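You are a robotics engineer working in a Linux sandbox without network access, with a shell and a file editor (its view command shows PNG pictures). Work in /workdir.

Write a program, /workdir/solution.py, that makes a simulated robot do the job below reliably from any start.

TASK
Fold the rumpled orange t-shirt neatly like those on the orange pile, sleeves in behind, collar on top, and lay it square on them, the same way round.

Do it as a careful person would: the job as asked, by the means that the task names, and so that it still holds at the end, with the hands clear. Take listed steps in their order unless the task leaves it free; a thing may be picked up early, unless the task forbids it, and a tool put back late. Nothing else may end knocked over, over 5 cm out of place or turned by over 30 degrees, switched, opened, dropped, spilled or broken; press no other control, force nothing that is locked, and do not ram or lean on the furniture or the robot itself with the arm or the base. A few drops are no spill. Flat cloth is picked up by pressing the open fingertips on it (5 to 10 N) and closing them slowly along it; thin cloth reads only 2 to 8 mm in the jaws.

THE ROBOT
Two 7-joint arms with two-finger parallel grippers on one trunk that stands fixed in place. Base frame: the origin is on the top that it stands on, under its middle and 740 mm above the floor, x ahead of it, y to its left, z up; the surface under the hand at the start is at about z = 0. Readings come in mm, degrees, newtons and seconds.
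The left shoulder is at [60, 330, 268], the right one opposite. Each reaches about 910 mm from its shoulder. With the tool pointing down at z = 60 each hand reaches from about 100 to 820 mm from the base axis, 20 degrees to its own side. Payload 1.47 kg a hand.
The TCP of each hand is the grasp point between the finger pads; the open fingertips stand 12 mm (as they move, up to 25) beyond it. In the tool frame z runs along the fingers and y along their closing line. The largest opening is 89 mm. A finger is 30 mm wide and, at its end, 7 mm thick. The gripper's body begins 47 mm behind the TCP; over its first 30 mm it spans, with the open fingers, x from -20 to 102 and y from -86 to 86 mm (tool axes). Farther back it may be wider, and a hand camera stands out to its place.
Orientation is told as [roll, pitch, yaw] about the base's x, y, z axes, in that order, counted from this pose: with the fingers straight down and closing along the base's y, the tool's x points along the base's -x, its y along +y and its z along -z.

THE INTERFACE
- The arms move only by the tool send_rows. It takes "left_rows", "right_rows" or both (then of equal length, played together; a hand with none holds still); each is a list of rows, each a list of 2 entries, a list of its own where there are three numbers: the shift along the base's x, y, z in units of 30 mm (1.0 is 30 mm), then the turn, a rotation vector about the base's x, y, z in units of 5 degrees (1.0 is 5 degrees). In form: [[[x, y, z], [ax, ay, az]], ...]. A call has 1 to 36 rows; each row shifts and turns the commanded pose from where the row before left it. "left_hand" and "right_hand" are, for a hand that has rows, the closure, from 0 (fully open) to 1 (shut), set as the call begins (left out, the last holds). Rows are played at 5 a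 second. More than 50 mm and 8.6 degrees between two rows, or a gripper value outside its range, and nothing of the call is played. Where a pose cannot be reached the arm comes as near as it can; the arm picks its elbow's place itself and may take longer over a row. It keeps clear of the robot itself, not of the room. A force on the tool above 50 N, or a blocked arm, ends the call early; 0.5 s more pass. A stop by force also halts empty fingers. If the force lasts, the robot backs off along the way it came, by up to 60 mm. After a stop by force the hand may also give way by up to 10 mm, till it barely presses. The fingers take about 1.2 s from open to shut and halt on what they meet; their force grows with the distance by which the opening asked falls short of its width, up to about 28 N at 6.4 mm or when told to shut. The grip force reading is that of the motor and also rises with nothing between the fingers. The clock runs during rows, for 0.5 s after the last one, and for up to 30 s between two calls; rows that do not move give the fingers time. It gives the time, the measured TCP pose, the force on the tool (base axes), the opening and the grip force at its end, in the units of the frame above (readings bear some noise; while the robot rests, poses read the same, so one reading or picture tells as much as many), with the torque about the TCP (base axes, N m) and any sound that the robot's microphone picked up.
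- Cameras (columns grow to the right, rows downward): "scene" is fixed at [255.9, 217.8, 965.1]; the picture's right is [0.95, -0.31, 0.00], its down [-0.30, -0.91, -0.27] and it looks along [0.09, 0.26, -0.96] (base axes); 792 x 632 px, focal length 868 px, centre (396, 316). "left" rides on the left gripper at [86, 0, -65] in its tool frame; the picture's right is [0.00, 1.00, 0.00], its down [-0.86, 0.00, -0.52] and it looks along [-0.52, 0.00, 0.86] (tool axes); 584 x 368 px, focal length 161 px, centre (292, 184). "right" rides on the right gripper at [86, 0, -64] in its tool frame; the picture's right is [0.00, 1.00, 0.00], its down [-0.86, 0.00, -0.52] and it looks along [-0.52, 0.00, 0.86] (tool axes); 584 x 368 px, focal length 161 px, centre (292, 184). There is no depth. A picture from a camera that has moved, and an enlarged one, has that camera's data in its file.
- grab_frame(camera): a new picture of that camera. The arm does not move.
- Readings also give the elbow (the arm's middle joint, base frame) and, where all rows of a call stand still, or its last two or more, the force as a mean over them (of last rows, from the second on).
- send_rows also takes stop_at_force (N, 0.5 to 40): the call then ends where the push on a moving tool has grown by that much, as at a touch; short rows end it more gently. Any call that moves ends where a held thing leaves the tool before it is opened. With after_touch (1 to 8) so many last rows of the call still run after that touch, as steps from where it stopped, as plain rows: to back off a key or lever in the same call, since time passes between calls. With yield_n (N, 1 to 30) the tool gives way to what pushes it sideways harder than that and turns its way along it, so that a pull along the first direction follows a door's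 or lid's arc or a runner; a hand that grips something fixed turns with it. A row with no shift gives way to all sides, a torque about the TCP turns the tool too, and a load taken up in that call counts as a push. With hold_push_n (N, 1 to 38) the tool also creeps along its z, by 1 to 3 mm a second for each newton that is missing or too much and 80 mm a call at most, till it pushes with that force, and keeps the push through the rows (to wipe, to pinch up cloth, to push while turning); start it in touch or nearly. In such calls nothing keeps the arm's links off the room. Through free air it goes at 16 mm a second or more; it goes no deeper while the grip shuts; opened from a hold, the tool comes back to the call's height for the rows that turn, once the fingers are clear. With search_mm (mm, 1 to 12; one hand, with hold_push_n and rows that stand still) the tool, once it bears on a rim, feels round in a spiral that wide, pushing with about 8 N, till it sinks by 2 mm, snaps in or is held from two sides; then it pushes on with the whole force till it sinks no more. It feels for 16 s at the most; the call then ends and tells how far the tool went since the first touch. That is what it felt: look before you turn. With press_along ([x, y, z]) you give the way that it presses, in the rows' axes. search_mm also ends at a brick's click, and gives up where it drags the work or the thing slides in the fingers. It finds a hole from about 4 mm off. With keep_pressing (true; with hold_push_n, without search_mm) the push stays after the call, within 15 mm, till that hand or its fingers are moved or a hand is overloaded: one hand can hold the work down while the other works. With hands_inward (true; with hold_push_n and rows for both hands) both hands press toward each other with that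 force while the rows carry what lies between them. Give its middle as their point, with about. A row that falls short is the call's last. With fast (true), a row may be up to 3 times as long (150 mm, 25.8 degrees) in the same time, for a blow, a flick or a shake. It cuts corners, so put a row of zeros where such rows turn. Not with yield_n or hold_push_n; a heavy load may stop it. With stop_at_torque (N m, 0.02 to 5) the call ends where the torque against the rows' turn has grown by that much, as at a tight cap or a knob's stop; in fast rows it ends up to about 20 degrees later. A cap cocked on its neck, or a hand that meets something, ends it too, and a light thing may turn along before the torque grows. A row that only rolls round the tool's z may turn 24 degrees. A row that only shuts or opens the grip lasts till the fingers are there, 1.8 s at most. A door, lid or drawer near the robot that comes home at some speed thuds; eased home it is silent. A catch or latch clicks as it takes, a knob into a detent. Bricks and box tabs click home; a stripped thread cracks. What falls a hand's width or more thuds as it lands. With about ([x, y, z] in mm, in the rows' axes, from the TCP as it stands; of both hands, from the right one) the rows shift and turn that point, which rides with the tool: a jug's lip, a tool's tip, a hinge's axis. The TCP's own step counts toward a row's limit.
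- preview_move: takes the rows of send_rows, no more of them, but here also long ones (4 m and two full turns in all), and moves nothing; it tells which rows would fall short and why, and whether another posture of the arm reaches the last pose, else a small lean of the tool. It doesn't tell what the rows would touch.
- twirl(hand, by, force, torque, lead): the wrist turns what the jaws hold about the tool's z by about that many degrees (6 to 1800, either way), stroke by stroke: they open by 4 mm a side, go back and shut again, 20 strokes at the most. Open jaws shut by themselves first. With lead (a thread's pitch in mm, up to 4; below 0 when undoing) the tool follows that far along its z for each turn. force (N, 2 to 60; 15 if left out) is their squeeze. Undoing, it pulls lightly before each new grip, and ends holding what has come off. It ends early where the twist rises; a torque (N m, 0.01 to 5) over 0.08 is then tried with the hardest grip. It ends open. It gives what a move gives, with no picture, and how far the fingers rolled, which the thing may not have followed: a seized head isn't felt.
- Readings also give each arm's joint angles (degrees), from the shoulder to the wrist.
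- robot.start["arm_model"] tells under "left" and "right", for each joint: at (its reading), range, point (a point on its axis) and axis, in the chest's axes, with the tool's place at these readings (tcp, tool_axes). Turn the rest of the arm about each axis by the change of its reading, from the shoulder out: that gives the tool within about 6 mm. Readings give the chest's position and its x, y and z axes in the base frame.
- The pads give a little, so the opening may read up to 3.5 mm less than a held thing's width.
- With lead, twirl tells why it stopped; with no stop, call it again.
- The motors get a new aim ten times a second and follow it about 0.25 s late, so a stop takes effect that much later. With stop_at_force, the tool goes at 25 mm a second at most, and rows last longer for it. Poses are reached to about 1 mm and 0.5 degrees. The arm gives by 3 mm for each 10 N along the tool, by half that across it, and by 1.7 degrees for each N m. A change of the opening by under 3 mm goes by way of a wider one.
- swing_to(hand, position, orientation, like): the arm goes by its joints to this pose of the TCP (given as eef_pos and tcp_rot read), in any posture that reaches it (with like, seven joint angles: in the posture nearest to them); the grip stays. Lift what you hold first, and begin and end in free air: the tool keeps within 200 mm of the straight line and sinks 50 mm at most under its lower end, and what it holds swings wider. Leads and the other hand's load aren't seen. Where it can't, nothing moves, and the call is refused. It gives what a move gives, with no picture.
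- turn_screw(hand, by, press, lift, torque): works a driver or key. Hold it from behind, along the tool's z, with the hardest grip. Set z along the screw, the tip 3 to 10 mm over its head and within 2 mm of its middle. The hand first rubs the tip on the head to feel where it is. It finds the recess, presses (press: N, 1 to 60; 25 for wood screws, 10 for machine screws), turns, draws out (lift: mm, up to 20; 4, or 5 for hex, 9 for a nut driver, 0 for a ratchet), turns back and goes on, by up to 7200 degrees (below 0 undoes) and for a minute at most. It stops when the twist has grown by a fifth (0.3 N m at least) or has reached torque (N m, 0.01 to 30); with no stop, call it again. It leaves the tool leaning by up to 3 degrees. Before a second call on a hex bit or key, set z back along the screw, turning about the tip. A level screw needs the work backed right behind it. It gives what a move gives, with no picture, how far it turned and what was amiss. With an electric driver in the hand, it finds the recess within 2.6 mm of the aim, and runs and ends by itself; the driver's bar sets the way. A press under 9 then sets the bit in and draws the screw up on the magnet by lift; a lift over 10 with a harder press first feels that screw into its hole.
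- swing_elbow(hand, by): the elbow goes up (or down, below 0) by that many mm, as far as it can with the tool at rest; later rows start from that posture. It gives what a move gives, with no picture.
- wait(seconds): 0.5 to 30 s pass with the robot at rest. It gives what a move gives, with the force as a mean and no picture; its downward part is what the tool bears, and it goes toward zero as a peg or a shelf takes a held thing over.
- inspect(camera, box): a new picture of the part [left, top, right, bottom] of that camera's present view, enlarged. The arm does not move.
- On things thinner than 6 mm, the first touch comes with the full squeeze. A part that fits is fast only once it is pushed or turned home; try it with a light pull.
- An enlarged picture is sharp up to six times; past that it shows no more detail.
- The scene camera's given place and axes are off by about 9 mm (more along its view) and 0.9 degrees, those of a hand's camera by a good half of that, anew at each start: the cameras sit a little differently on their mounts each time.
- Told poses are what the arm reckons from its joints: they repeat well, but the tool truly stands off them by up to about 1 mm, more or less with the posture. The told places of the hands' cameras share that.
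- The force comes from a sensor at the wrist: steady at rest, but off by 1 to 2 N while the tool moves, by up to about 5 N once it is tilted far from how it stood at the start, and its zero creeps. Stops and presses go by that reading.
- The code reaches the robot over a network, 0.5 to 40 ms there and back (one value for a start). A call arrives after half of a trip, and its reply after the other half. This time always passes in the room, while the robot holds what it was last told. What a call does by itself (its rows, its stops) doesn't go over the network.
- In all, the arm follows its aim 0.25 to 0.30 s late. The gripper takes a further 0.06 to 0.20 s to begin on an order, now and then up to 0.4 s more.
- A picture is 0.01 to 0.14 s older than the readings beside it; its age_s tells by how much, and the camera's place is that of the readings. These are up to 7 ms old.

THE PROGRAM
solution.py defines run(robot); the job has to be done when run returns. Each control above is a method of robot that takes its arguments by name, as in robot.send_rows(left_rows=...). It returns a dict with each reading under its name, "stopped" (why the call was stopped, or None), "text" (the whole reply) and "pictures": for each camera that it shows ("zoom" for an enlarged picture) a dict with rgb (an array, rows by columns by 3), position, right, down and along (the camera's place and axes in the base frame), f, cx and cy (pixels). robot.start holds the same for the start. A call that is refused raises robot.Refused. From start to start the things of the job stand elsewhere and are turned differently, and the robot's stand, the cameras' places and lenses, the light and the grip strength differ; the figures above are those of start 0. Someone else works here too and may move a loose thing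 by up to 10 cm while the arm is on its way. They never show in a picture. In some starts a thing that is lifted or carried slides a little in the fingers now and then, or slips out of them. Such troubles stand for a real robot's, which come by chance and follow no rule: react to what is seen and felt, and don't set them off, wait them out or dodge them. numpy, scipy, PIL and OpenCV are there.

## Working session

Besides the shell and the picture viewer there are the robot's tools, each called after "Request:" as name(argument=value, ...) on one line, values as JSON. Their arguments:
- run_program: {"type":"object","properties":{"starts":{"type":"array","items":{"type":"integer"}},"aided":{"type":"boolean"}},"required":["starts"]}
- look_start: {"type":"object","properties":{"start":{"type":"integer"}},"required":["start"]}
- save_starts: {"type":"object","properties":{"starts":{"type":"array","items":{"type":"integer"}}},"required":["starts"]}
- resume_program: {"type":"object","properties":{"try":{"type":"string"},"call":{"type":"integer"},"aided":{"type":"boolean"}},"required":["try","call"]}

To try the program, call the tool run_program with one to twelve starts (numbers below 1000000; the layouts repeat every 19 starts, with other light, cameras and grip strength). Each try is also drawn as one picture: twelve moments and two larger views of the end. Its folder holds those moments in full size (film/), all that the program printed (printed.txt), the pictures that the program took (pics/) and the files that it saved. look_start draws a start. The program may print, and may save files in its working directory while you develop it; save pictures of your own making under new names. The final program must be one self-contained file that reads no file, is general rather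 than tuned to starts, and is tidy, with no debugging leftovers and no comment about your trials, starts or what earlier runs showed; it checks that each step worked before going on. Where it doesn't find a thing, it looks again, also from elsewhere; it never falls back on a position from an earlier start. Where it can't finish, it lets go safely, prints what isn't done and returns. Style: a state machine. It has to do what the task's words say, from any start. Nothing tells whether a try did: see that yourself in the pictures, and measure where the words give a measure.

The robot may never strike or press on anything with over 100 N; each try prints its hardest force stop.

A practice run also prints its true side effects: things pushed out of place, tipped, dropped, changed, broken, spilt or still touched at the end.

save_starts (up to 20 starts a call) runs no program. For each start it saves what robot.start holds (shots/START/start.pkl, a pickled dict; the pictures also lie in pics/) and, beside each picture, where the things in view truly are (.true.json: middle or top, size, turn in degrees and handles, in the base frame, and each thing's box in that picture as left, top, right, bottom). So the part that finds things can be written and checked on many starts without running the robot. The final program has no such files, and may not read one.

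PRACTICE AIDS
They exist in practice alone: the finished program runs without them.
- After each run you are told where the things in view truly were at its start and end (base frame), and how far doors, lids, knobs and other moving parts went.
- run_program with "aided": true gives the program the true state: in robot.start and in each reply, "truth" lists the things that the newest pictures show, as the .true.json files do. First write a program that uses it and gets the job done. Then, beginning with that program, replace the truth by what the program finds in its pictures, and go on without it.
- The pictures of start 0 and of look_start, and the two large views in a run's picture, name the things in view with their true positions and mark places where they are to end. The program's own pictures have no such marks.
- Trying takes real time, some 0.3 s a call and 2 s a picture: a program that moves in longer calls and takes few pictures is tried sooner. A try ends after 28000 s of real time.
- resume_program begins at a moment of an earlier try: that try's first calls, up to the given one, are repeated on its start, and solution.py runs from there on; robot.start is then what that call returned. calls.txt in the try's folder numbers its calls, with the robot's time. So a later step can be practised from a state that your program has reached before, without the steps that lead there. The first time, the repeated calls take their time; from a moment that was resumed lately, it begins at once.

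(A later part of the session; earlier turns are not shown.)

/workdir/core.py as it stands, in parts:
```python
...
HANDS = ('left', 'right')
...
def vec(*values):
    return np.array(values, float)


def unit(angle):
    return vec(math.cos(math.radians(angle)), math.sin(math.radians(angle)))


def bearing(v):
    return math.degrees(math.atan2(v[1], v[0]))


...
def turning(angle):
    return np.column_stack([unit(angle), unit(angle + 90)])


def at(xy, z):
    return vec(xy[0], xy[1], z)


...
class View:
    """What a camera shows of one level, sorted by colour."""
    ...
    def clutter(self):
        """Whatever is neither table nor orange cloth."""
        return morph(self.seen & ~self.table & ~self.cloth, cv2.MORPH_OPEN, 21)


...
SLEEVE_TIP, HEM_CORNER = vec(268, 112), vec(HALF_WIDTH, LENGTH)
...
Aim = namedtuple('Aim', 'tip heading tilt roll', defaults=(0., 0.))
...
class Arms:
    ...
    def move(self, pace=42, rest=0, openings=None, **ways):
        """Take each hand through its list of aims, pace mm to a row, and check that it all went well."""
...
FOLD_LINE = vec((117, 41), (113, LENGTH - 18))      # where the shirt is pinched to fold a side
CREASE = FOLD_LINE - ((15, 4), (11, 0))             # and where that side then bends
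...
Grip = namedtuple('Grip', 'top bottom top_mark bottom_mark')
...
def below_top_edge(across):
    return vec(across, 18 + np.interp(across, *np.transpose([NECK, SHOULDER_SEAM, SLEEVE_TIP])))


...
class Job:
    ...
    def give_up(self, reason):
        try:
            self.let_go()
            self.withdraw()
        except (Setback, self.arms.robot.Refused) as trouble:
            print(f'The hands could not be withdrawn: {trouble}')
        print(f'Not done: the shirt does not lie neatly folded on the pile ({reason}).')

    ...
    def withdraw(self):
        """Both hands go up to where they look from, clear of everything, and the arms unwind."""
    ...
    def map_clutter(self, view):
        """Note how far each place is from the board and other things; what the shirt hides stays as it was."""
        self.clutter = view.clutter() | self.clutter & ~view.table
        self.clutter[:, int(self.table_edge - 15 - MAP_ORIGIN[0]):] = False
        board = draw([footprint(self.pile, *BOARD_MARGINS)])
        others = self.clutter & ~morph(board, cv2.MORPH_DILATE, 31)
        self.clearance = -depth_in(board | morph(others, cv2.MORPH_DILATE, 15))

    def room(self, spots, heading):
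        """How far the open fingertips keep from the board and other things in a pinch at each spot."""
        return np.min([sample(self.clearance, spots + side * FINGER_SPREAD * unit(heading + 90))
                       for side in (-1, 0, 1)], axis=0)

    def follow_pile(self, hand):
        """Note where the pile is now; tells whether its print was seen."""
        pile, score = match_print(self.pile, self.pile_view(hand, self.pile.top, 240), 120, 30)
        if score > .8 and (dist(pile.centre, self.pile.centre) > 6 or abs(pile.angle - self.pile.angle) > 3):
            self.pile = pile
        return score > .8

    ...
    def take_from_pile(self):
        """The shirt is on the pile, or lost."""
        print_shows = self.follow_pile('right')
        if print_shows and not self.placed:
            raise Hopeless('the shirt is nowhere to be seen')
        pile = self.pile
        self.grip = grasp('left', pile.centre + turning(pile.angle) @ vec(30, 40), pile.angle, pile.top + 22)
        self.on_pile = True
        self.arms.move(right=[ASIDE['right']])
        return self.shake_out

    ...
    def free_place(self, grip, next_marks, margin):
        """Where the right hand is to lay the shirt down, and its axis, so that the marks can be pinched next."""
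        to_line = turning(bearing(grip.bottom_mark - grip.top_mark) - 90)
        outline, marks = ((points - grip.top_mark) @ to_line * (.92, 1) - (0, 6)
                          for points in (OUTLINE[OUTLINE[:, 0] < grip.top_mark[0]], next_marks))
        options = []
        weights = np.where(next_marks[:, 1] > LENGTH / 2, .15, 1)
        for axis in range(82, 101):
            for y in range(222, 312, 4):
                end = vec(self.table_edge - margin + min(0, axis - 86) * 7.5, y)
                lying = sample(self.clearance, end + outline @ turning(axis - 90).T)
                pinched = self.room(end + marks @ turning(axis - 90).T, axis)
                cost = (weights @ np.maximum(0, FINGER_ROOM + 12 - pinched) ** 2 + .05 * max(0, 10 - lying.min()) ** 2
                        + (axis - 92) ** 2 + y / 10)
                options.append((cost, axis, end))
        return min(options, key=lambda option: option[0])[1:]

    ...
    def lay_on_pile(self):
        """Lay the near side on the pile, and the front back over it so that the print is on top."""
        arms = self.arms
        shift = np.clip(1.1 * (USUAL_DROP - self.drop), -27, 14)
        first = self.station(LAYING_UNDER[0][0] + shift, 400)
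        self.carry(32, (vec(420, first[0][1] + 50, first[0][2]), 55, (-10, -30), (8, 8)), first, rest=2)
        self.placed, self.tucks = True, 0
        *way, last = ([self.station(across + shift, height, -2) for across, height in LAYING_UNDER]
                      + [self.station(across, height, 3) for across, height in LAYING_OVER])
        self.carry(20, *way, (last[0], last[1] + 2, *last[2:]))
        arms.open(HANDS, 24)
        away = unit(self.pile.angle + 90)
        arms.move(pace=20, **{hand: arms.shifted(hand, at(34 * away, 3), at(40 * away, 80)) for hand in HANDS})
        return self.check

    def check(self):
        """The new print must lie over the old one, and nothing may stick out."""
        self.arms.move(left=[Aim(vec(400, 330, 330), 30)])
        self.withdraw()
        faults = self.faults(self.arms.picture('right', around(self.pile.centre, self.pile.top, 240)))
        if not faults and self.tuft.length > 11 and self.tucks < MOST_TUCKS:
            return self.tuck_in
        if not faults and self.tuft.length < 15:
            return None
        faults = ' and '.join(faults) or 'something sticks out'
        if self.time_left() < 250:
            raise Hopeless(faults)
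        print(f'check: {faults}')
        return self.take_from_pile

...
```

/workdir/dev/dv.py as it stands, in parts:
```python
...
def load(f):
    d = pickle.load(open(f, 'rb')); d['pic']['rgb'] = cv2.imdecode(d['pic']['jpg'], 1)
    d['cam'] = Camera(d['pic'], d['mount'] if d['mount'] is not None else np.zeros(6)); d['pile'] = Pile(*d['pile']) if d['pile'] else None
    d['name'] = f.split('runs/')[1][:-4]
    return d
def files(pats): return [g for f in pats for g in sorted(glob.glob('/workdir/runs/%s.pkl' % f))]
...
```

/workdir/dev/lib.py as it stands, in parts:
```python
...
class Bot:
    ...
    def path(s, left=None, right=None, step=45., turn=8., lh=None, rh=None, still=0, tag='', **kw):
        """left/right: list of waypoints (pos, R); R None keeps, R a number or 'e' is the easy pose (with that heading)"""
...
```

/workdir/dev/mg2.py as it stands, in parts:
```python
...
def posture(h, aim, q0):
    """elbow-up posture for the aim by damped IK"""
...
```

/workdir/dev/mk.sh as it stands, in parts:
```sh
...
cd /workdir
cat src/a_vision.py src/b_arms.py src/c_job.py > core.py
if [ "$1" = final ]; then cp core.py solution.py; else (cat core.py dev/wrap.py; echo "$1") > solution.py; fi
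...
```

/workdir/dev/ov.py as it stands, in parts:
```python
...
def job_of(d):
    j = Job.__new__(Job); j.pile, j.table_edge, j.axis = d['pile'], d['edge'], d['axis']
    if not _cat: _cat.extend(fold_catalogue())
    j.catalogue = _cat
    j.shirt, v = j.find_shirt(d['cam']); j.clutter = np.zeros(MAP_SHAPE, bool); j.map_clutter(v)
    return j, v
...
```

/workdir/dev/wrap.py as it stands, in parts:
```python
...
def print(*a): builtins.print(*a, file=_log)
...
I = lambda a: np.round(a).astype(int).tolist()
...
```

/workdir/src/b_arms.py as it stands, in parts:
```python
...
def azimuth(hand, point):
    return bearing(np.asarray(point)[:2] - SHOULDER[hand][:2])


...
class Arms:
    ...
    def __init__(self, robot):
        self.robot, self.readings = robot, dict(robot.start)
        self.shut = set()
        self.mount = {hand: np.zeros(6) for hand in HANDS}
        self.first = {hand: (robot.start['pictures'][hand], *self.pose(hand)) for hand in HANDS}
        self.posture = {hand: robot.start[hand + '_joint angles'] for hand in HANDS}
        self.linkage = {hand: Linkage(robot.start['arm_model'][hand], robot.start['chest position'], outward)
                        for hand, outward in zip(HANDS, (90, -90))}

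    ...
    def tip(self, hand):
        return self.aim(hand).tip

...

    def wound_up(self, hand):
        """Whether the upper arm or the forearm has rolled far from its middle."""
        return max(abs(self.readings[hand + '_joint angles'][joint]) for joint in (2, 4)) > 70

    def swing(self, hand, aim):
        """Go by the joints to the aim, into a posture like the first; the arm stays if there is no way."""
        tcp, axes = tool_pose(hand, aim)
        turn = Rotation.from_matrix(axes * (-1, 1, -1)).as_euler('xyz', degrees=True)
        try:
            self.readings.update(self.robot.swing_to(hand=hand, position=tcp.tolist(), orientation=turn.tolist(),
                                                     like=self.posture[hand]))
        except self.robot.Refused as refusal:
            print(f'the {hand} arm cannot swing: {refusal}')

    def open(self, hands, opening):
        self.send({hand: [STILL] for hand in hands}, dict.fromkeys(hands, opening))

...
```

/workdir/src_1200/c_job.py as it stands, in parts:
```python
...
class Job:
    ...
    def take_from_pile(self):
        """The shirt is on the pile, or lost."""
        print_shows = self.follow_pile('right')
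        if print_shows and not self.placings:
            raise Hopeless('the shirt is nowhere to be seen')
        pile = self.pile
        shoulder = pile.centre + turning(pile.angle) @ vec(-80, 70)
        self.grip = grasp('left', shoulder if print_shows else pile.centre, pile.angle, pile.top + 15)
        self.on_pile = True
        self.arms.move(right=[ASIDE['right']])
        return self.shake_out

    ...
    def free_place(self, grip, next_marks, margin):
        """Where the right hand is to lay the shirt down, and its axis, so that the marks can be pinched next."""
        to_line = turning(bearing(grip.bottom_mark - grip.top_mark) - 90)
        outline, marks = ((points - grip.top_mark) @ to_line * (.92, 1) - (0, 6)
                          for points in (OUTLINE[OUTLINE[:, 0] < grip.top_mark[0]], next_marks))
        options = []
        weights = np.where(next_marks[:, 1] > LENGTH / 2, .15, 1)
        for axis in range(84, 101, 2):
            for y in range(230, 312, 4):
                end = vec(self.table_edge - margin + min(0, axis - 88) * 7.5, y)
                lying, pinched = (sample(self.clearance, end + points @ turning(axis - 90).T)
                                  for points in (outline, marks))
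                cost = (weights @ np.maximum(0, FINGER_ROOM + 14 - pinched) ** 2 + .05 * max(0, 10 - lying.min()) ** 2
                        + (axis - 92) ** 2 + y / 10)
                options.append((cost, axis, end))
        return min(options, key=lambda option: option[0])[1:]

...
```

```bash
cd /workdir; cat > dev/sub.py <<'E'
def sub(path, pairs):
    s = open('/workdir/' + path).read()
    for a, b in pairs:
        assert s.count(a) == 1, (s.count(a), a)
        s = s.replace(a, b)
    open('/workdir/' + path, 'w').write(s)
E
python3 - <<'E'
import sys; sys.path.insert(0,'dev')
from sub import sub
sub('src/b_arms.py', [
("""        self.posture = {hand: robot.start[hand + '_joint angles'] for hand in HANDS}
""", ""),
('''    def wound_up(self, hand):
        """Whether the upper arm or the forearm has rolled far from its middle."""
        return max(abs(self.readings[hand + '_joint angles'][joint]) for joint in (2, 4)) > 70
''', '''    def upright(self, hand, point):
        """Joint angles that turn the arm toward the point with its elbow straight up."""
        first = azimuth(hand, point) * float(self.linkage[hand].axes[0, 2])
        return [first, 0, 0, 90, 0, 90, self.readings[hand + '_joint angles'][6]]

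    def wound_up(self, hand):
        return abs(self.readings[hand + '_joint angles'][0] - self.upright(hand, self.tip(hand))[0]) > 28
'''),
("into a posture like the first; the arm", "with the elbow up; the arm"),
("like=self.posture[hand]", "like=self.upright(hand, tcp)"),
])
E
dev/mk.sh ""; cd dev; cat t5.py t6.py; cat > t10.py <<'E'
from ov import *
for f in files(['045*/0[5-7]*assess_left','044*/0[5-7]*assess_left']):
    d=load(f); n=d['name'].split('/')[0]
    if n in globals().setdefault('done',[]): continue
    done.append(n)
    j,v=job_of(d); d0=load(sorted(glob.glob(f.rsplit('/',1)[0]+'/*survey_left.pkl'))[-1]); j.clutter[:]=False; j.map_clutter(View(d0['cam'],0))
    out=n+' pile %s'%I([*j.pile.centre,j.pile.angle])
    for name,g,marks,margin in (('TO',Grip(0,0,below_top_edge(142),HEM_CORNER-(13,18)),FOLD_LINE*(-1,1),14),('F1',Grip(0,0,*CREASE),CREASE-(10,0),42)):
        axis,end=j.free_place(g,marks,margin)
        to_line = turning(bearing(g.bottom_mark - g.top_mark) - 90)
        m=end+((marks-g.top_mark)@to_line*(.92,1)-(0,6))@turning(axis-90).T
        out+=' | %s axis %d end %s left x %d marks %s room %s'%(name,axis,I(end),end[0]+415*unit(axis)[0],I(m),I(j.room(m,axis)))
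    print(out)
E
python3 t10.py
```

```text
built
from mock import *
for f in files(sys.argv[1:]):
    d = load(f); m, job = mock_job(int(d['name'].split('start')[1].split('/')[0]) % 19); job.pile = d['pile']; job.table_edge = d['edge']; job.cam = d['cam']; job.trailing = vec(-1, 0)
    job.grip = Grip(0, 0, vec(142, 53), 0)
    n = job.assess(); print(d['name'], n.__name__, I(np.array(job.grip)) if isinstance(job.grip, Grip) else I(job.grip.tip))
from mock import *
import re
def job_at(f):
    d = load(f); m, job = mock_job(int(d['name'].split('start')[1].split('/')[0]) % 19); job.pile = d['pile']; job.table_edge = d['edge']; job.cam = d['cam']; job.trailing = vec(-1, 0)
    sh = job.look()
    L=open(f.rsplit('/',1)[0]+'/log.txt').read(); i=L.index('picture '+d['name'].split('/')[1]); t=L[i:i+700]
    mm=re.search(r'fit ([\d.]+) (\[.*\])',t.split('==')[0])
    if mm: sh.pose=Pose(eval(mm[2])); sh.fit=float(mm[1])
    return d, job, sh
if __name__ == '__main__':
  for f in files(sys.argv[1:]):
    d, job, sh = job_at(f)
    sides = sorted((1, -1), key=lambda side: sh.pose.place(vec(side * 150, 150))[0])
    print(d['name'], 'area', sh.area, 'ink', len(sh.ink), 'angle %.0f' % wrap(sh.pose.angle), I(sh.pose.values[3:5]))
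    side = sides[0]; mirror = vec(side, 1)
    nc, cm = sh.local(vec(side * 30, 10), 125); nh, hm = sh.local(HEM_CORNER * mirror, 130)
    print('   F1: collar miss %.1f hem miss %.1f' % (cm, hm), 'len', I(dist(nc(FOLD_LINE[0] * mirror), nh(FOLD_LINE[1] * mirror))), job.fold_line(side) is not None)
    for side in sides:
        c = job.hem_corner(side); print('   side', side, 'corner', c and (I(c[0]), I(sample(job.clearance, c[0]))), 'covered', sh.pose.covered(HEM_CORNER * (side, 1)))
        for across in (142, 175, 210, 245):
            mark = below_top_edge(across) * (side, 1)
            tt, miss = sh.local(below_top_edge(across - 60) * (side, 1), 130); top = sh.within(tt(mark), 14)
            print('      ', across, 'cov', int(sh.pose.covered(mark)), 'beyond %.0f miss %.1f' % (sh.pose.beyond(mark), miss), I(top), 'spans', I([span('right', top), span('left', top)]), 'clear', I(sample(job.clearance, top)), job.side_grip(side, across) is not None)
045_start57 pile [323, 55, -14] | TO axis 88 end [585, 246] left x 599 marks [[347, 223], [344, 650]] room [31, 28] | F1 axis 92 end [557, 226] left x 542 marks [[548, 220], [533, 650]] room [75, 173]
045_start59 pile [315, 51, 21] | TO axis 86 end [585, 262] left x 613 marks [[346, 247], [359, 674]] room [30, 17] | F1 axis 92 end [557, 250] left x 542 marks [[548, 244], [533, 674]] room [109, 143]
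045_start61 pile [318, 63, 24] | TO axis 85 end [574, 274] left x 610 marks [[335, 263], [355, 690]] room [31, 14] | F1 axis 88 end [554, 262] left x 568 marks [[545, 256], [560, 687]] room [109, 137]
045_start62 pile [359, 84, 9] | TO axis 86 end [588, 270] left x 616 marks [[349, 255], [362, 682]] room [32, 10] | F1 axis 87 end [560, 254] left x 581 marks [[550, 248], [573, 679]] room [39, 140]
045_start63 pile [311, -66, -28] | TO axis 92 end [587, 222] left x 572 marks [[351, 182], [319, 608]] room [55, 64] | F1 axis 92 end [559, 222] left x 544 marks [[550, 216], [535, 646]] room [213, 175]
045_start64 pile [316, -51, 22] | TO axis 92 end [586, 222] left x 571 marks [[350, 182], [318, 608]] room [63, 64] | F1 axis 92 end [558, 222] left x 543 marks [[549, 216], [534, 646]] room [144, 175]
045_start66 pile [360, 48, -27] | TO axis 86 end [587, 262] left x 615 marks [[348, 247], [361, 674]] room [32, 19] | F1 axis 92 end [559, 230] left x 544 marks [[550, 224], [535, 654]] room [98, 163]
045_start68 pile [357, 29, -17] | TO axis 92 end [586, 254] left x 571 marks [[350, 214], [318, 640]] room [34, 32] | F1 axis 92 end [558, 222] left x 543 marks [[549, 216], [534, 646]] room [94, 175]
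045_start69 pile [342, 111, -9] | TO axis 86 end [585, 294] left x 613 marks [[346, 279], [359, 706]] room [32, 6] | F1 axis 87 end [557, 262] left x 578 marks [[547, 256], [570, 687]] room [43, 138]
045_start72 pile [348, 24, -22] | TO axis 93 end [584, 258] left x 562 marks [[349, 214], [309, 639]] room [35, 33] | F1 axis 92 end [556, 222] left x 541 marks [[547, 216], [532, 646]] room [111, 169]
045_start73 pile [313, 72, 23] | TO axis 82 end [555, 262] left x 612 marks [[316, 264], [358, 689]] room [31, 14] | F1 axis 93 end [557, 270] left x 535 marks [[548, 264], [526, 694]] room [115, 117]
045_start74 pile [356, 93, 2] | TO axis 86 end [584, 274] left x 612 marks [[345, 259], [358, 686]] room [32, 16] | F1 axis 87 end [556, 262] left x 577 marks [[546, 256], [569, 687]] room [33, 138]
044_start39 pile [349, -31, 23] | TO axis 92 end [582, 226] left x 567 marks [[346, 186], [314, 612]] room [37, 67] | F1 axis 92 end [554, 222] left x 539 marks [[545, 216], [530, 646]] room [101, 164]
044_start40 pile [315, 46, 21] | TO axis 85 end [574, 250] left x 609 marks [[334, 239], [354, 666]] room [31, 19] | F1 axis 92 end [553, 250] left x 538 marks [[544, 244], [529, 674]] room [106, 136]
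044_start41 pile [358, -53, -12] | TO axis 92 end [586, 222] left x 571 marks [[350, 182], [318, 608]] room [65, 64] | F1 axis 92 end [558, 222] left x 543 marks [[549, 216], [534, 646]] room [167, 171]
044_start44 pile [307, -71, -28] | TO axis 92 end [585, 222] left x 570 marks [[349, 182], [317, 608]] room [98, 62] | F1 axis 92 end [557, 222] left x 542 marks [[548, 216], [533, 646]] room [219, 171]
044_start46 pile [343, 21, -12] | TO axis 92 end [586, 234] left x 571 marks [[350, 194], [318, 620]] room [34, 50] | F1 axis 92 end [558, 222] left x 543 marks [[549, 216], [534, 646]] room [97, 172]
044_start47 pile [356, 42, -26] | TO axis 86 end [586, 254] left x 614 marks [[347, 239], [360, 666]] room [32, 28] | F1 axis 92 end [558, 226] left x 543 marks [[549, 220], [534, 650]] room [100, 174]
044_start48 pile [314, 25, 18] | TO axis 93 end [587, 266] left x 565 marks [[352, 222], [312, 647]] room [34, 23] | F1 axis 92 end [559, 242] left x 544 marks [[550, 236], [535, 666]] room [112, 148]
044_start50 pile [341, 104, -9] | TO axis 86 end [584, 286] left x 612 marks [[345, 271], [358, 698]] room [31, 4] | F1 axis 87 end [556, 254] left x 577 marks [[546, 248], [569, 679]] room [42, 134]
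044_start51 pile [332, 45, 11] | TO axis 93 end [586, 266] left x 564 marks [[351, 222], [311, 647]] room [33, 25] | F1 axis 92 end [558, 242] left x 543 marks [[549, 236], [534, 666]] room [72, 150]
044_start52 pile [356, 44, 16] | TO axis 93 end [585, 266] left x 563 marks [[350, 222], [310, 647]] room [35, 25] | F1 axis 92 end [557, 242] left x 542 marks [[548, 236], [533, 666]] room [59, 150]
044_start54 pile [318, 69, 23] | TO axis 85 end [580, 282] left x 616 marks [[341, 271], [361, 698]] room [32, 11] | F1 axis 87 end [560, 270] left x 581 marks [[550, 264], [573, 695]] room [113, 133]
044_start56 pile [341, -29, 12] | TO axis 92 end [584, 222] left x 569 marks [[348, 182], [316, 608]] room [48, 66] | F1 axis 92 end [556, 222] left x 541 marks [[547, 216], [532, 646]] room [102, 175]
```

```bash
cd /workdir; python3 - <<'E'
import sys; sys.path.insert(0,'dev')
from sub import sub
sub('src/c_job.py', [
("range(222, 312, 4)", "range(230, 312, 4)"),
("""        print_shows = self.follow_pile('right')
        if print_shows and not self.placed:
""", """        if not self.placed and self.follow_pile('right'):
"""),
("pile.angle, pile.top + 22)\n        self.on_pile", "pile.angle, pile.top + 15)\n        self.on_pile"),
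("""        self.arms.move(left=[Aim(vec(400, 330, 330), 30)])
        self.withdraw()
""", """        self.withdraw()
"""),
("""at(40 * away, 80)) for hand in HANDS})
""", """at(40 * away, 80)) for hand in HANDS})
        arms.move(left=[Aim(vec(400, 330, 330), 30)])
"""),
])
E
dev/mk.sh "STOP_AT = lambda name, job: job.arms.readings['clock'] > (900 if name in ('fold_far_side','fold_in_half','lift_by_crease','lay_on_pile','check','assess','tuck_in') else 700)"; cd dev; cat mock.py | head -70; python3 -m pyflakes ../core.py 2>&1 | head
```

```text
built
from dv import *
import json
class Mock:
    class Refused(Exception): pass
    def __init__(s, k):
        s.start = pickle.load(open('/workdir/shots/%d/start.pkl' % k, 'rb'))
        s.L = {h: Linkage(s.start['arm_model'][h], s.start['chest position'], 90) for h in HANDS}
        s.q = {h: np.array(s.start[h + '_joint angles']) for h in HANDS}
        s.p = {h: vec(*s.start[h + '_eef_pos']) for h in HANDS}
        s.R = {h: Rotation.from_euler('xyz', s.start[h + '_tcp_rot'], degrees=True) for h in HANDS}
        s.w = dict.fromkeys(HANDS, 89.); s.t = 0; s.verbose = True; s.worst = {}
    def note(s, k, v): s.worst[k] = min(s.worst.get(k, 1e9), round(float(v)))
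    def reply(s, stop=None):
        r = {'stopped': stop, 'clock': s.t}
        for h in HANDS:
            r.update({h + '_eef_pos': s.p[h].tolist(), h + '_tcp_rot': s.R[h].as_euler('xyz', degrees=True).tolist(), h + '_gripper_width': s.w[h], h + '_joint angles': s.q[h].tolist()})
        return r
    def links(s, h):
        P = s.L[h].posed(s.q[h])[1]; R = s.R[h].as_matrix() * (-1, 1, -1); p = s.p[h]
        seg = [(SHOULDER[h] - (0, 0, 268), P[1], 50), (P[1], P[3], 50), (P[3], P[5], 42), (P[5], p - 247 * R[:, 2], 42), (p - 247 * R[:, 2], p - 90 * R[:, 2], 45), (p + R @ vec(86, 0, -65), p + R @ vec(70, 0, -90), 22), (p, p - 60 * R[:, 2], 22)]
        return np.vstack([np.c_[np.linspace(a, b, 12), [r] * 12] for a, b, r in seg])
    def send_rows(s, **kw):
        hs = [h for h in HANDS if h + '_rows' in kw]; n = len(kw[hs[0] + '_rows']); assert 1 <= n <= 36
        if 'stop_at_force' in kw: n = min(n, 4)
        for i in range(n):
            for h in hs:
                row = kw[h + '_rows'][i]; assert np.linalg.norm(row[0]) * 30 <= 50 and np.linalg.norm(row[1]) * 5 <= 8.6
                for _ in range(2):
                    half = np.array(row) / 2; s.q[h] = s.q[h] + s.L[h].step(s.q[h] + s.L[h].step(s.q[h], half) / 2, half)
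                s.p[h] = s.p[h] + np.array(row[0]) * 30; s.R[h] = Rotation.from_rotvec(np.array(row[1]) * 5, degrees=True) * s.R[h]
                P = s.L[h].posed(s.q[h])[1]
                s.note(h[0] + 'ex', P[3][0]); s.note(h[0] + 'reach', 648 - dist(P[1], P[5])); s.note(h[0] + 'j7', 175 - abs(s.q[h][6])); s.note(h[0] + 'j6', 178 - s.q[h][5])
            a, b = s.links('left'), s.links('right')
            s.note('gap', (np.linalg.norm(a[:, None, :3] - b[None, :, :3], axis=2) - a[:, None, 3] - b[None, :, 3]).min())
            s.note('post', min((np.hypot(*c[12:, :2].T) - c[12:, 3] - 45).min() for c in (a, b)))
        for h in hs:
            if h + '_hand' in kw: s.w[h] = max(6, 89 * (1 - kw[h + '_hand']))
        s.t += n / 5 + .5
        if s.verbose: print('   %5.1f' % s.t, n, *['%s %s e%s w%s' % (h[0], I(s.p[h]), I(s.L[h].posed(s.q[h])[1][3]), I(s.L[h].posed(s.q[h])[1][5])) for h in hs])
        return s.reply()
    def swing_elbow(s, hand, by):
        L = s.L[hand]; s.note('swings', s.worst.get('swings', 0) - 1)
        for _ in range(60):
            axes, P = L.posed(s.q[hand]); J = np.vstack([np.cross(axes, P[7] - P[:7]).T / 1000, axes.T]); nul = np.linalg.svd(J)[2][-1]
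            z = [L.posed(s.q[hand] + d * nul)[1][3][2] for d in (-1.5, 0, 1.5)]
            if np.argmax(z) == 1: break
            s.q[hand] = s.q[hand] + 1.5 * (np.argmax(z) - 1) * nul
        s.t += 1.2
        return s.reply()
def true_pile(k):
    tr = json.load(open(glob.glob('/workdir/shots/%d/pics/*right.true.json' % k)[0]))['things']
    T = max((t for t in tr if t['name'].startswith('folded')), key=lambda t: t['centre'][2])
    return Pile(vec(*T["centre"][:2]), T['yaw'] - 91, 221, 196, 50, np.zeros((1, 2)))
def mock_job(k, verbose=False):
    m = Mock(k); m.verbose = verbose; job = Job(m); job.table_edge = 600; job.pile = true_pile(k); job.follow_pile = lambda hand: True
    job.arms.picture = lambda hand, points=None: job.cam
    return m, job
def old(f): return Camera(pickle.load(open(glob.glob('/workdir/runs/%s.pkl' % f)[0], 'rb'))['pic'])
if __name__ == '__main__':
    for k in map(int, sys.argv[1:]):
        m, job = mock_job(k, len(sys.argv) == 2); print('layout', k, I(job.pile.centre), job.pile.angle)
        for pic, state in (('009_start2/005_diag', 'assess'), ('007_start1/008_laid2', None), ('017_start2/017_flat', None if 0 else 'assess'), ('017_start2/017_flat', None), ('018_start2/012_flat', 'fold_near_side'), ('020_start2/012_flapB', 'lay_on_pile')):
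            job.cam = old(pic); st = getattr(job, state) if state else nxt
            if state in ('fold_near_side', 'lay_on_pile'):
                job.look_at_strip = lambda: (lambda sh: (sh, Strip(sh, 97)))(job.look())
            m.worst = {}
            try:
                nxt = st()
                if nxt.__name__ == 'spread': print('  ', st.__name__, m.worst); m.worst = {}; st = nxt; nxt = st()
            except Setback as e: print('   SETBACK', e); job.put_down()
python3.13: No module named pyflakes
```

```bash
cd /workdir && ls && wc -l src/*.py solution.py && cat dev/mk.sh && tail -30 solution.py && python -c "import ast;ast.parse(open('solution.py').read())"
```

```text
__pycache__
core.py
dev
pics
runs
shots
solution.py
src
src_0833
src_1200
start0
   377 src/a_vision.py
   257 src/b_arms.py
   633 src/c_job.py
  1377 solution.py
  2644 total
#!/bin/bash
# mk.sh 'python lines'  -> development build;  mk.sh final -> final build
cd /workdir
cat src/a_vision.py src/b_arms.py src/c_job.py > core.py
if [ "$1" = final ]; then cp core.py solution.py; else (cat core.py dev/wrap.py; echo "$1") > solution.py; fi
python3 -m py_compile solution.py && echo built
            spy.start = {**robot.start, 'arm_model': model, 'pictures': {h: first[h][0] for h in HANDS}}
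        job = spy.job = Job(spy)
        if RESUME:
            job.__dict__.update(d); job.pile = Pile(*d['pile']); job.arms.mount, job.arms.first = mount, first
            job.turns = 0
            job.__dict__.update(RESUME[2] if len(RESUME) > 2 else {})
            job.survey = getattr(job, RESUME[1])
        job.run()
    except Exception:
        print(traceback.format_exc()); raise
AGAIN = 0
SIDE_VIEW = 0
_check = Job.check
def check(self):
    nxt = _check(self)
    if SIDE_VIEW:
        a, pile = self.arms, self.pile
        self.arms.robot.state = 'side'
        try:
            a.move(pace=48, left=[Aim(at(pile.centre + (60, 340), 250), 0, 25), Aim(at(pile.centre + (60, 340), 80), 0, 25, -25)])
            a.picture('left', [at(c, z) for c in footprint(pile, 30, 20) for z in (0, 120)])
            a.move(pace=48, left=[Aim(at(pile.centre + (60, 340), 250), 0, 25)])
        except Setback as e: print('side view', e)
        self.withdraw()
    if nxt is None:
        print('   PASSED')
        if self.arms.readings['clock'] < AGAIN: return self.take_from_pile
    return nxt
Job.check = check
STOP_AT = lambda name, job: job.arms.readings['clock'] > (900 if name in ('fold_far_side','fold_in_half','lift_by_crease','lay_on_pile','check','assess','tuck_in') else 700)
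```

```bash
cd /workdir && cat src/b_arms.py
```

```text
# ------------------------------------------------------------------ the arms

SHOULDER = {'left': vec(60, 330, 268), 'right': vec(60, -330, 268)}
FULL_OPENING = 89.
EMPTY = 1.                   # jaws that read less hold nothing
ELBOW_LIMIT = -88.           # the wall stands not far behind this x
STILL = [[0, 0, 0], [0, 0, 0]]

Aim = namedtuple('Aim', 'tip heading tilt roll', defaults=(0., 0.))
Aim.__doc__ = """Where the fingertips go. The jaws close across the heading; tilt swings the fingers
along it and is changed as reach demands; roll swings them to its left."""


class Setback(Exception):
    """A step did not work out, and the job has to be taken up again from a fresh look."""


class Hopeless(Exception):
    """The job cannot be finished."""


def azimuth(hand, point):
    return bearing(np.asarray(point)[:2] - SHOULDER[hand][:2])


def span(hand, point):
    return dist(np.asarray(point)[:2], SHOULDER[hand][:2])


def tool_axes(heading, tilt, roll):
    angles = np.stack(np.broadcast_arrays(heading, roll, np.negative(tilt)), -1)
    return Rotation.from_euler('ZXY', angles, degrees=True).as_matrix() * (1, -1, -1)


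def tip_offset(axes):
    """From the TCP to the lowest edge of the nearly shut fingertips."""
    return 23 * axes[..., 2] - 12 * axes[..., 0] * np.clip(6 * axes[..., 2:, 0], -1, 1)


def tool_pose(hand, aim):
    """TCP and axes for an aim, tilted so that the arm neither stretches out nor backs its elbow into the wall."""
    tilts = aim.tilt + np.arange(-70., 71.)
    axes = tool_axes(aim.heading, tilts, aim.roll)
    tcps, fingers = aim.tip - tip_offset(axes), axes[..., 2]
    flange = tcps - 247 * fingers - SHOULDER[hand]
    aside = flange - fingers * (flange * fingers).sum(1, keepdims=True)
    wrist = flange - 76 * aside / np.linalg.norm(aside, axis=1, keepdims=True)
    reach = np.linalg.norm(wrist, axis=1)
    upper_arm = np.degrees(np.arctan2(np.hypot(wrist[:, 0], wrist[:, 1]), wrist[:, 2])
                           - np.arccos(np.clip((298 ** 2 + reach ** 2 - 351 ** 2) / (2 * 298 * reach), -1, 1)))
    backmost = np.interp(azimuth(hand, aim.tip), (30, 55), (-22, -33)) if hand == 'right' else -22
    cost = (abs(tilts - aim.tilt) + 3 * np.maximum(0, reach - 606) + 10 * np.maximum(0, backmost - upper_arm)
            + np.maximum(0, 190 - reach))
    best = int(np.argmin(cost))
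    return tcps[best], axes[best]


def blend(a, b, share):
    return Aim(*(p + share * (q - p) for p, q in zip(a, b)))


class Linkage:
    """One arm's joints, to foresee where its elbow drifts as it follows rows with the least joint motion."""

    def __init__(self, model, chest, outward):
        self.outward = outward
        self.zero, self.axes = np.array(model['at']), np.array(model['axis'])
        self.points = np.vstack([model['point'], model['tcp']]) + chest

    def posed(self, angles):
        axes, points = self.axes.copy(), self.points.copy()
        for joint, angle in enumerate(angles - self.zero):
            turn = Rotation.from_rotvec(axes[joint] * angle, degrees=True).as_matrix()
            axes[joint:] = axes[joint:] @ turn.T
            points[joint:] = points[joint] + (points[joint:] - points[joint]) @ turn.T
        return axes, points

    def step(self, angles, row):
        axes, points = self.posed(angles)
        jacobian = np.vstack([np.cross(axes, points[7] - points[:7]).T / 1000, axes.T])
        return np.degrees(np.linalg.pinv(jacobian, .01) @ vec(*np.multiply(row[0], .03), *np.radians(row[1]) * 5))

    def follow(self, angles, rows):
        """After each row: the elbow's x, and how far it hangs outward of the line from shoulder to wrist."""
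        angles = np.array(angles, float)
        for row in rows:
            angles += self.step(angles + self.step(angles, row) / 2, row)
            shoulder, elbow, wrist = self.posed(angles)[1][[1, 3, 5]]
            yield elbow[0], (elbow - shoulder)[:2] @ unit(bearing(wrist - shoulder) + self.outward)

    def safe_rows(self, angles, rows):
        """How many of the rows can be played before the elbow nears the wall or hangs far to one side."""
        for count, (x, aside) in enumerate(self.follow(angles, rows)):
            if not -80 < aside < 150 or x < (-65 if abs(aside) > 25 else ELBOW_LIMIT):
                return count
        return len(rows)


class Arms:
    """Both arms, with their grippers and cameras."""

    def __init__(self, robot):
        self.robot, self.readings = robot, dict(robot.start)
        self.shut = set()
        self.mount = {hand: np.zeros(6) for hand in HANDS}
        self.first = {hand: (robot.start['pictures'][hand], *self.pose(hand)) for hand in HANDS}
        self.linkage = {hand: Linkage(robot.start['arm_model'][hand], robot.start['chest position'], outward)
                        for hand, outward in zip(HANDS, (90, -90))}

    def pose(self, hand):
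        turn = Rotation.from_euler('xyz', self.readings[hand + '_tcp_rot'], degrees=True).as_matrix()
        return vec(*self.readings[hand + '_eef_pos']), turn * (-1, 1, -1)

    def aim(self, hand):
        tcp, axes = self.pose(hand)
        heading, roll, pitch = Rotation.from_matrix(axes * (1, -1, -1)).as_euler('ZXY', degrees=True)
        return Aim(tcp + tip_offset(axes), wrap(heading, azimuth(hand, tcp)), -pitch, roll)

    def tip(self, hand):
        return self.aim(hand).tip

    def shifted(self, hand, *offsets):
        """Aims at these offsets from where the hand is now."""
        aim = self.aim(hand)
        return [aim._replace(tip=aim.tip + offset) for offset in offsets]

    def holds(self, hand):
        return hand in self.shut and self.readings[hand + '_gripper_width'] > EMPTY

    def check_holds(self):
        for hand in sorted(self.shut):
            if not self.holds(hand):
                raise Setback(f'the cloth slipped from the {hand} hand')

    def send(self, rows, openings=None, **options):
        """Play rows, as many calls as it takes; gives why they stopped early, if they did."""
        for hand, opening in (openings or {}).items():
            options[hand + '_hand'] = 1 - opening / FULL_OPENING
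            (self.shut.discard if opening else self.shut.add)(hand)
        done, total = 0, len(next(iter(rows.values())))
        while done < total:
            count = min(36, total - done)
            if 'hold_push_n' not in options:
                count = min(self.clear_elbow(hand, r[done:done + count]) for hand, r in rows.items())
            reply = self.robot.send_rows(**{hand + '_rows': r[done:done + count] for hand, r in rows.items()},
                                         **options)
            self.readings.update(reply)
            if reply['stopped']:
                return reply['stopped']
            done += count
        return None

    def clear_elbow(self, hand, rows):
        """Swing the elbow up if the rows would soon take it astray; gives how many may then be played."""
        linkage, joints = self.linkage[hand], hand + '_joint angles'
        count = linkage.safe_rows(self.readings[joints], rows)
        if count < min(len(rows), 4) and rows[0] != STILL:
            self.readings.update(self.robot.swing_elbow(hand=hand, by=120))
            count = linkage.safe_rows(self.readings[joints], rows)
            backmost = min(x for x, _ in linkage.follow(self.readings[joints], rows[:2]))
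            if backmost < min(ELBOW_LIMIT, self.readings[hand + '_elbow'][0] - 6):
                raise Setback(f'the {hand} elbow would come too near the wall')
        return max(count, min(len(rows), 2))

    def rows_for(self, ways, pace):
        aims = {hand: self.aim(hand) for hand in ways}
        poses = {hand: self.pose(hand) for hand in ways}
        rows = {hand: [] for hand in ways}
        for leg in zip(*ways.values()):
            goals = dict(zip(ways, leg))
            count = max(math.ceil(max(dist(goals[hand].tip, aims[hand].tip) / pace,
                                      dist(goals[hand][1:], aims[hand][1:]) / 8, 1)) for hand in ways)
            for share in np.arange(1, count + 1) / count:
                reached = {hand: tool_pose(hand, blend(aims[hand], goals[hand], share)) for hand in ways}
                steps = {hand: (reached[hand][0] - poses[hand][0],
                                Rotation.from_matrix(reached[hand][1] @ poses[hand][1].T).as_rotvec(degrees=True))
                         for hand in ways}
                parts = max(math.ceil(max(np.linalg.norm(shift) / 49, np.linalg.norm(turn) / 8.5, 1))
                            for shift, turn in steps.values())
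                for hand, (shift, turn) in steps.items():
                    rows[hand] += [[(shift / parts / 30).tolist(), (turn / parts / 5).tolist()]] * parts
                poses = reached
            aims = goals
        return rows

    def move(self, pace=42, rest=0, openings=None, **ways):
        """Take each hand through its list of aims, pace mm to a row, and check that it all went well."""
        rows = {hand: r + [STILL] * rest for hand, r in self.rows_for(ways, pace).items()}
        stopped = self.send(rows, openings)
        self.check_holds()
        for hand, way in ways.items():
            if dist(self.tip(hand), way[-1].tip) > 15:
                raise Setback(f'the {hand} hand fell short: {stopped}')

    def upright(self, hand, point):
        """Joint angles that turn the arm toward the point with its elbow straight up."""
        first = azimuth(hand, point) * float(self.linkage[hand].axes[0, 2])
        return [first, 0, 0, 90, 0, 90, self.readings[hand + '_joint angles'][6]]

    def wound_up(self, hand):
        return abs(self.readings[hand + '_joint angles'][0] - self.upright(hand, self.tip(hand))[0]) > 28

    def swing(self, hand, aim):
        """Go by the joints to the aim, with the elbow up; the arm stays if there is no way."""
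        tcp, axes = tool_pose(hand, aim)
        turn = Rotation.from_matrix(axes * (-1, 1, -1)).as_euler('xyz', degrees=True)
        try:
            self.readings.update(self.robot.swing_to(hand=hand, position=tcp.tolist(), orientation=turn.tolist(),
                                                     like=self.upright(hand, tcp)))
        except self.robot.Refused as refusal:
            print(f'the {hand} arm cannot swing: {refusal}')

    def open(self, hands, opening):
        self.send({hand: [STILL] for hand in hands}, dict.fromkeys(hands, opening))

    def pinch(self, opening=38, push=6, **spots):
        """Press the open fingertips on the cloth at each aim, and close them along it."""
        ways = {}
        for hand, spot in spots.items():
            fingers = tool_pose(hand, spot)[1][:, 2]
            ways[hand] = [spot._replace(tip=spot.tip + offset) for offset in (30 * UP - 70 * fingers, 40 * UP, 9 * UP)]
        self.move(openings=dict.fromkeys(spots, opening), **ways)
        pressing = {'hold_push_n': push, 'press_along': [0, 0, -1]}
        self.send({hand: [STILL] * (5 if push < 8 else 8) for hand in spots}, **pressing)
        self.send({hand: [STILL] for hand in spots}, dict.fromkeys(spots, 0), **pressing)
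        for hand in spots:
            if not self.holds(hand):
                raise Setback(f'the {hand} hand caught no cloth')

    def stretch(self, most, slack):
        """Draw the hands apart until the cloth is taut; gives their distance, less the slack."""
        along = self.tip('left') - self.tip('right')
        along /= np.linalg.norm(along)
        ways = {'left': self.shifted('left', along * most / 2), 'right': self.shifted('right', -along * most / 2)}
        self.send(self.rows_for(ways, 4), stop_at_force=1.6)
        self.check_holds()
        return dist(self.tip('left'), self.tip('right')) - slack

    def release(self, away, hands=HANDS, opening=24):
        """Let go of cloth that lies on something, and back off without lifting it."""
        self.open(hands, opening)
        self.move(pace=30, **{hand: self.shifted(hand, at(8 * away, 12), at(22 * away, 80)) for hand in hands})

    def picture(self, hand, points=None):
        """A picture by that hand's camera, enlarged to the points if any are given."""
        if points is None:
            return Camera(self.robot.grab_frame(camera=hand)['pictures'][hand], self.mount[hand])
        first, first_tcp, first_axes = self.first[hand]
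        tcp, axes = self.pose(hand)
        pixels = Camera(first).project(first_tcp + (np.asarray(points) - tcp) @ axes @ first_axes.T)
        size = vec(*first['rgb'].shape[1::-1])
        low = np.clip(pixels.min(0), 0, size - 40)
        box = [*low, *np.clip(pixels.max(0), low + 40, size)]
        reply = self.robot.inspect(camera=hand, box=[int(edge) for edge in box])
        return Camera(reply['pictures']['zoom'], self.mount[hand])
```

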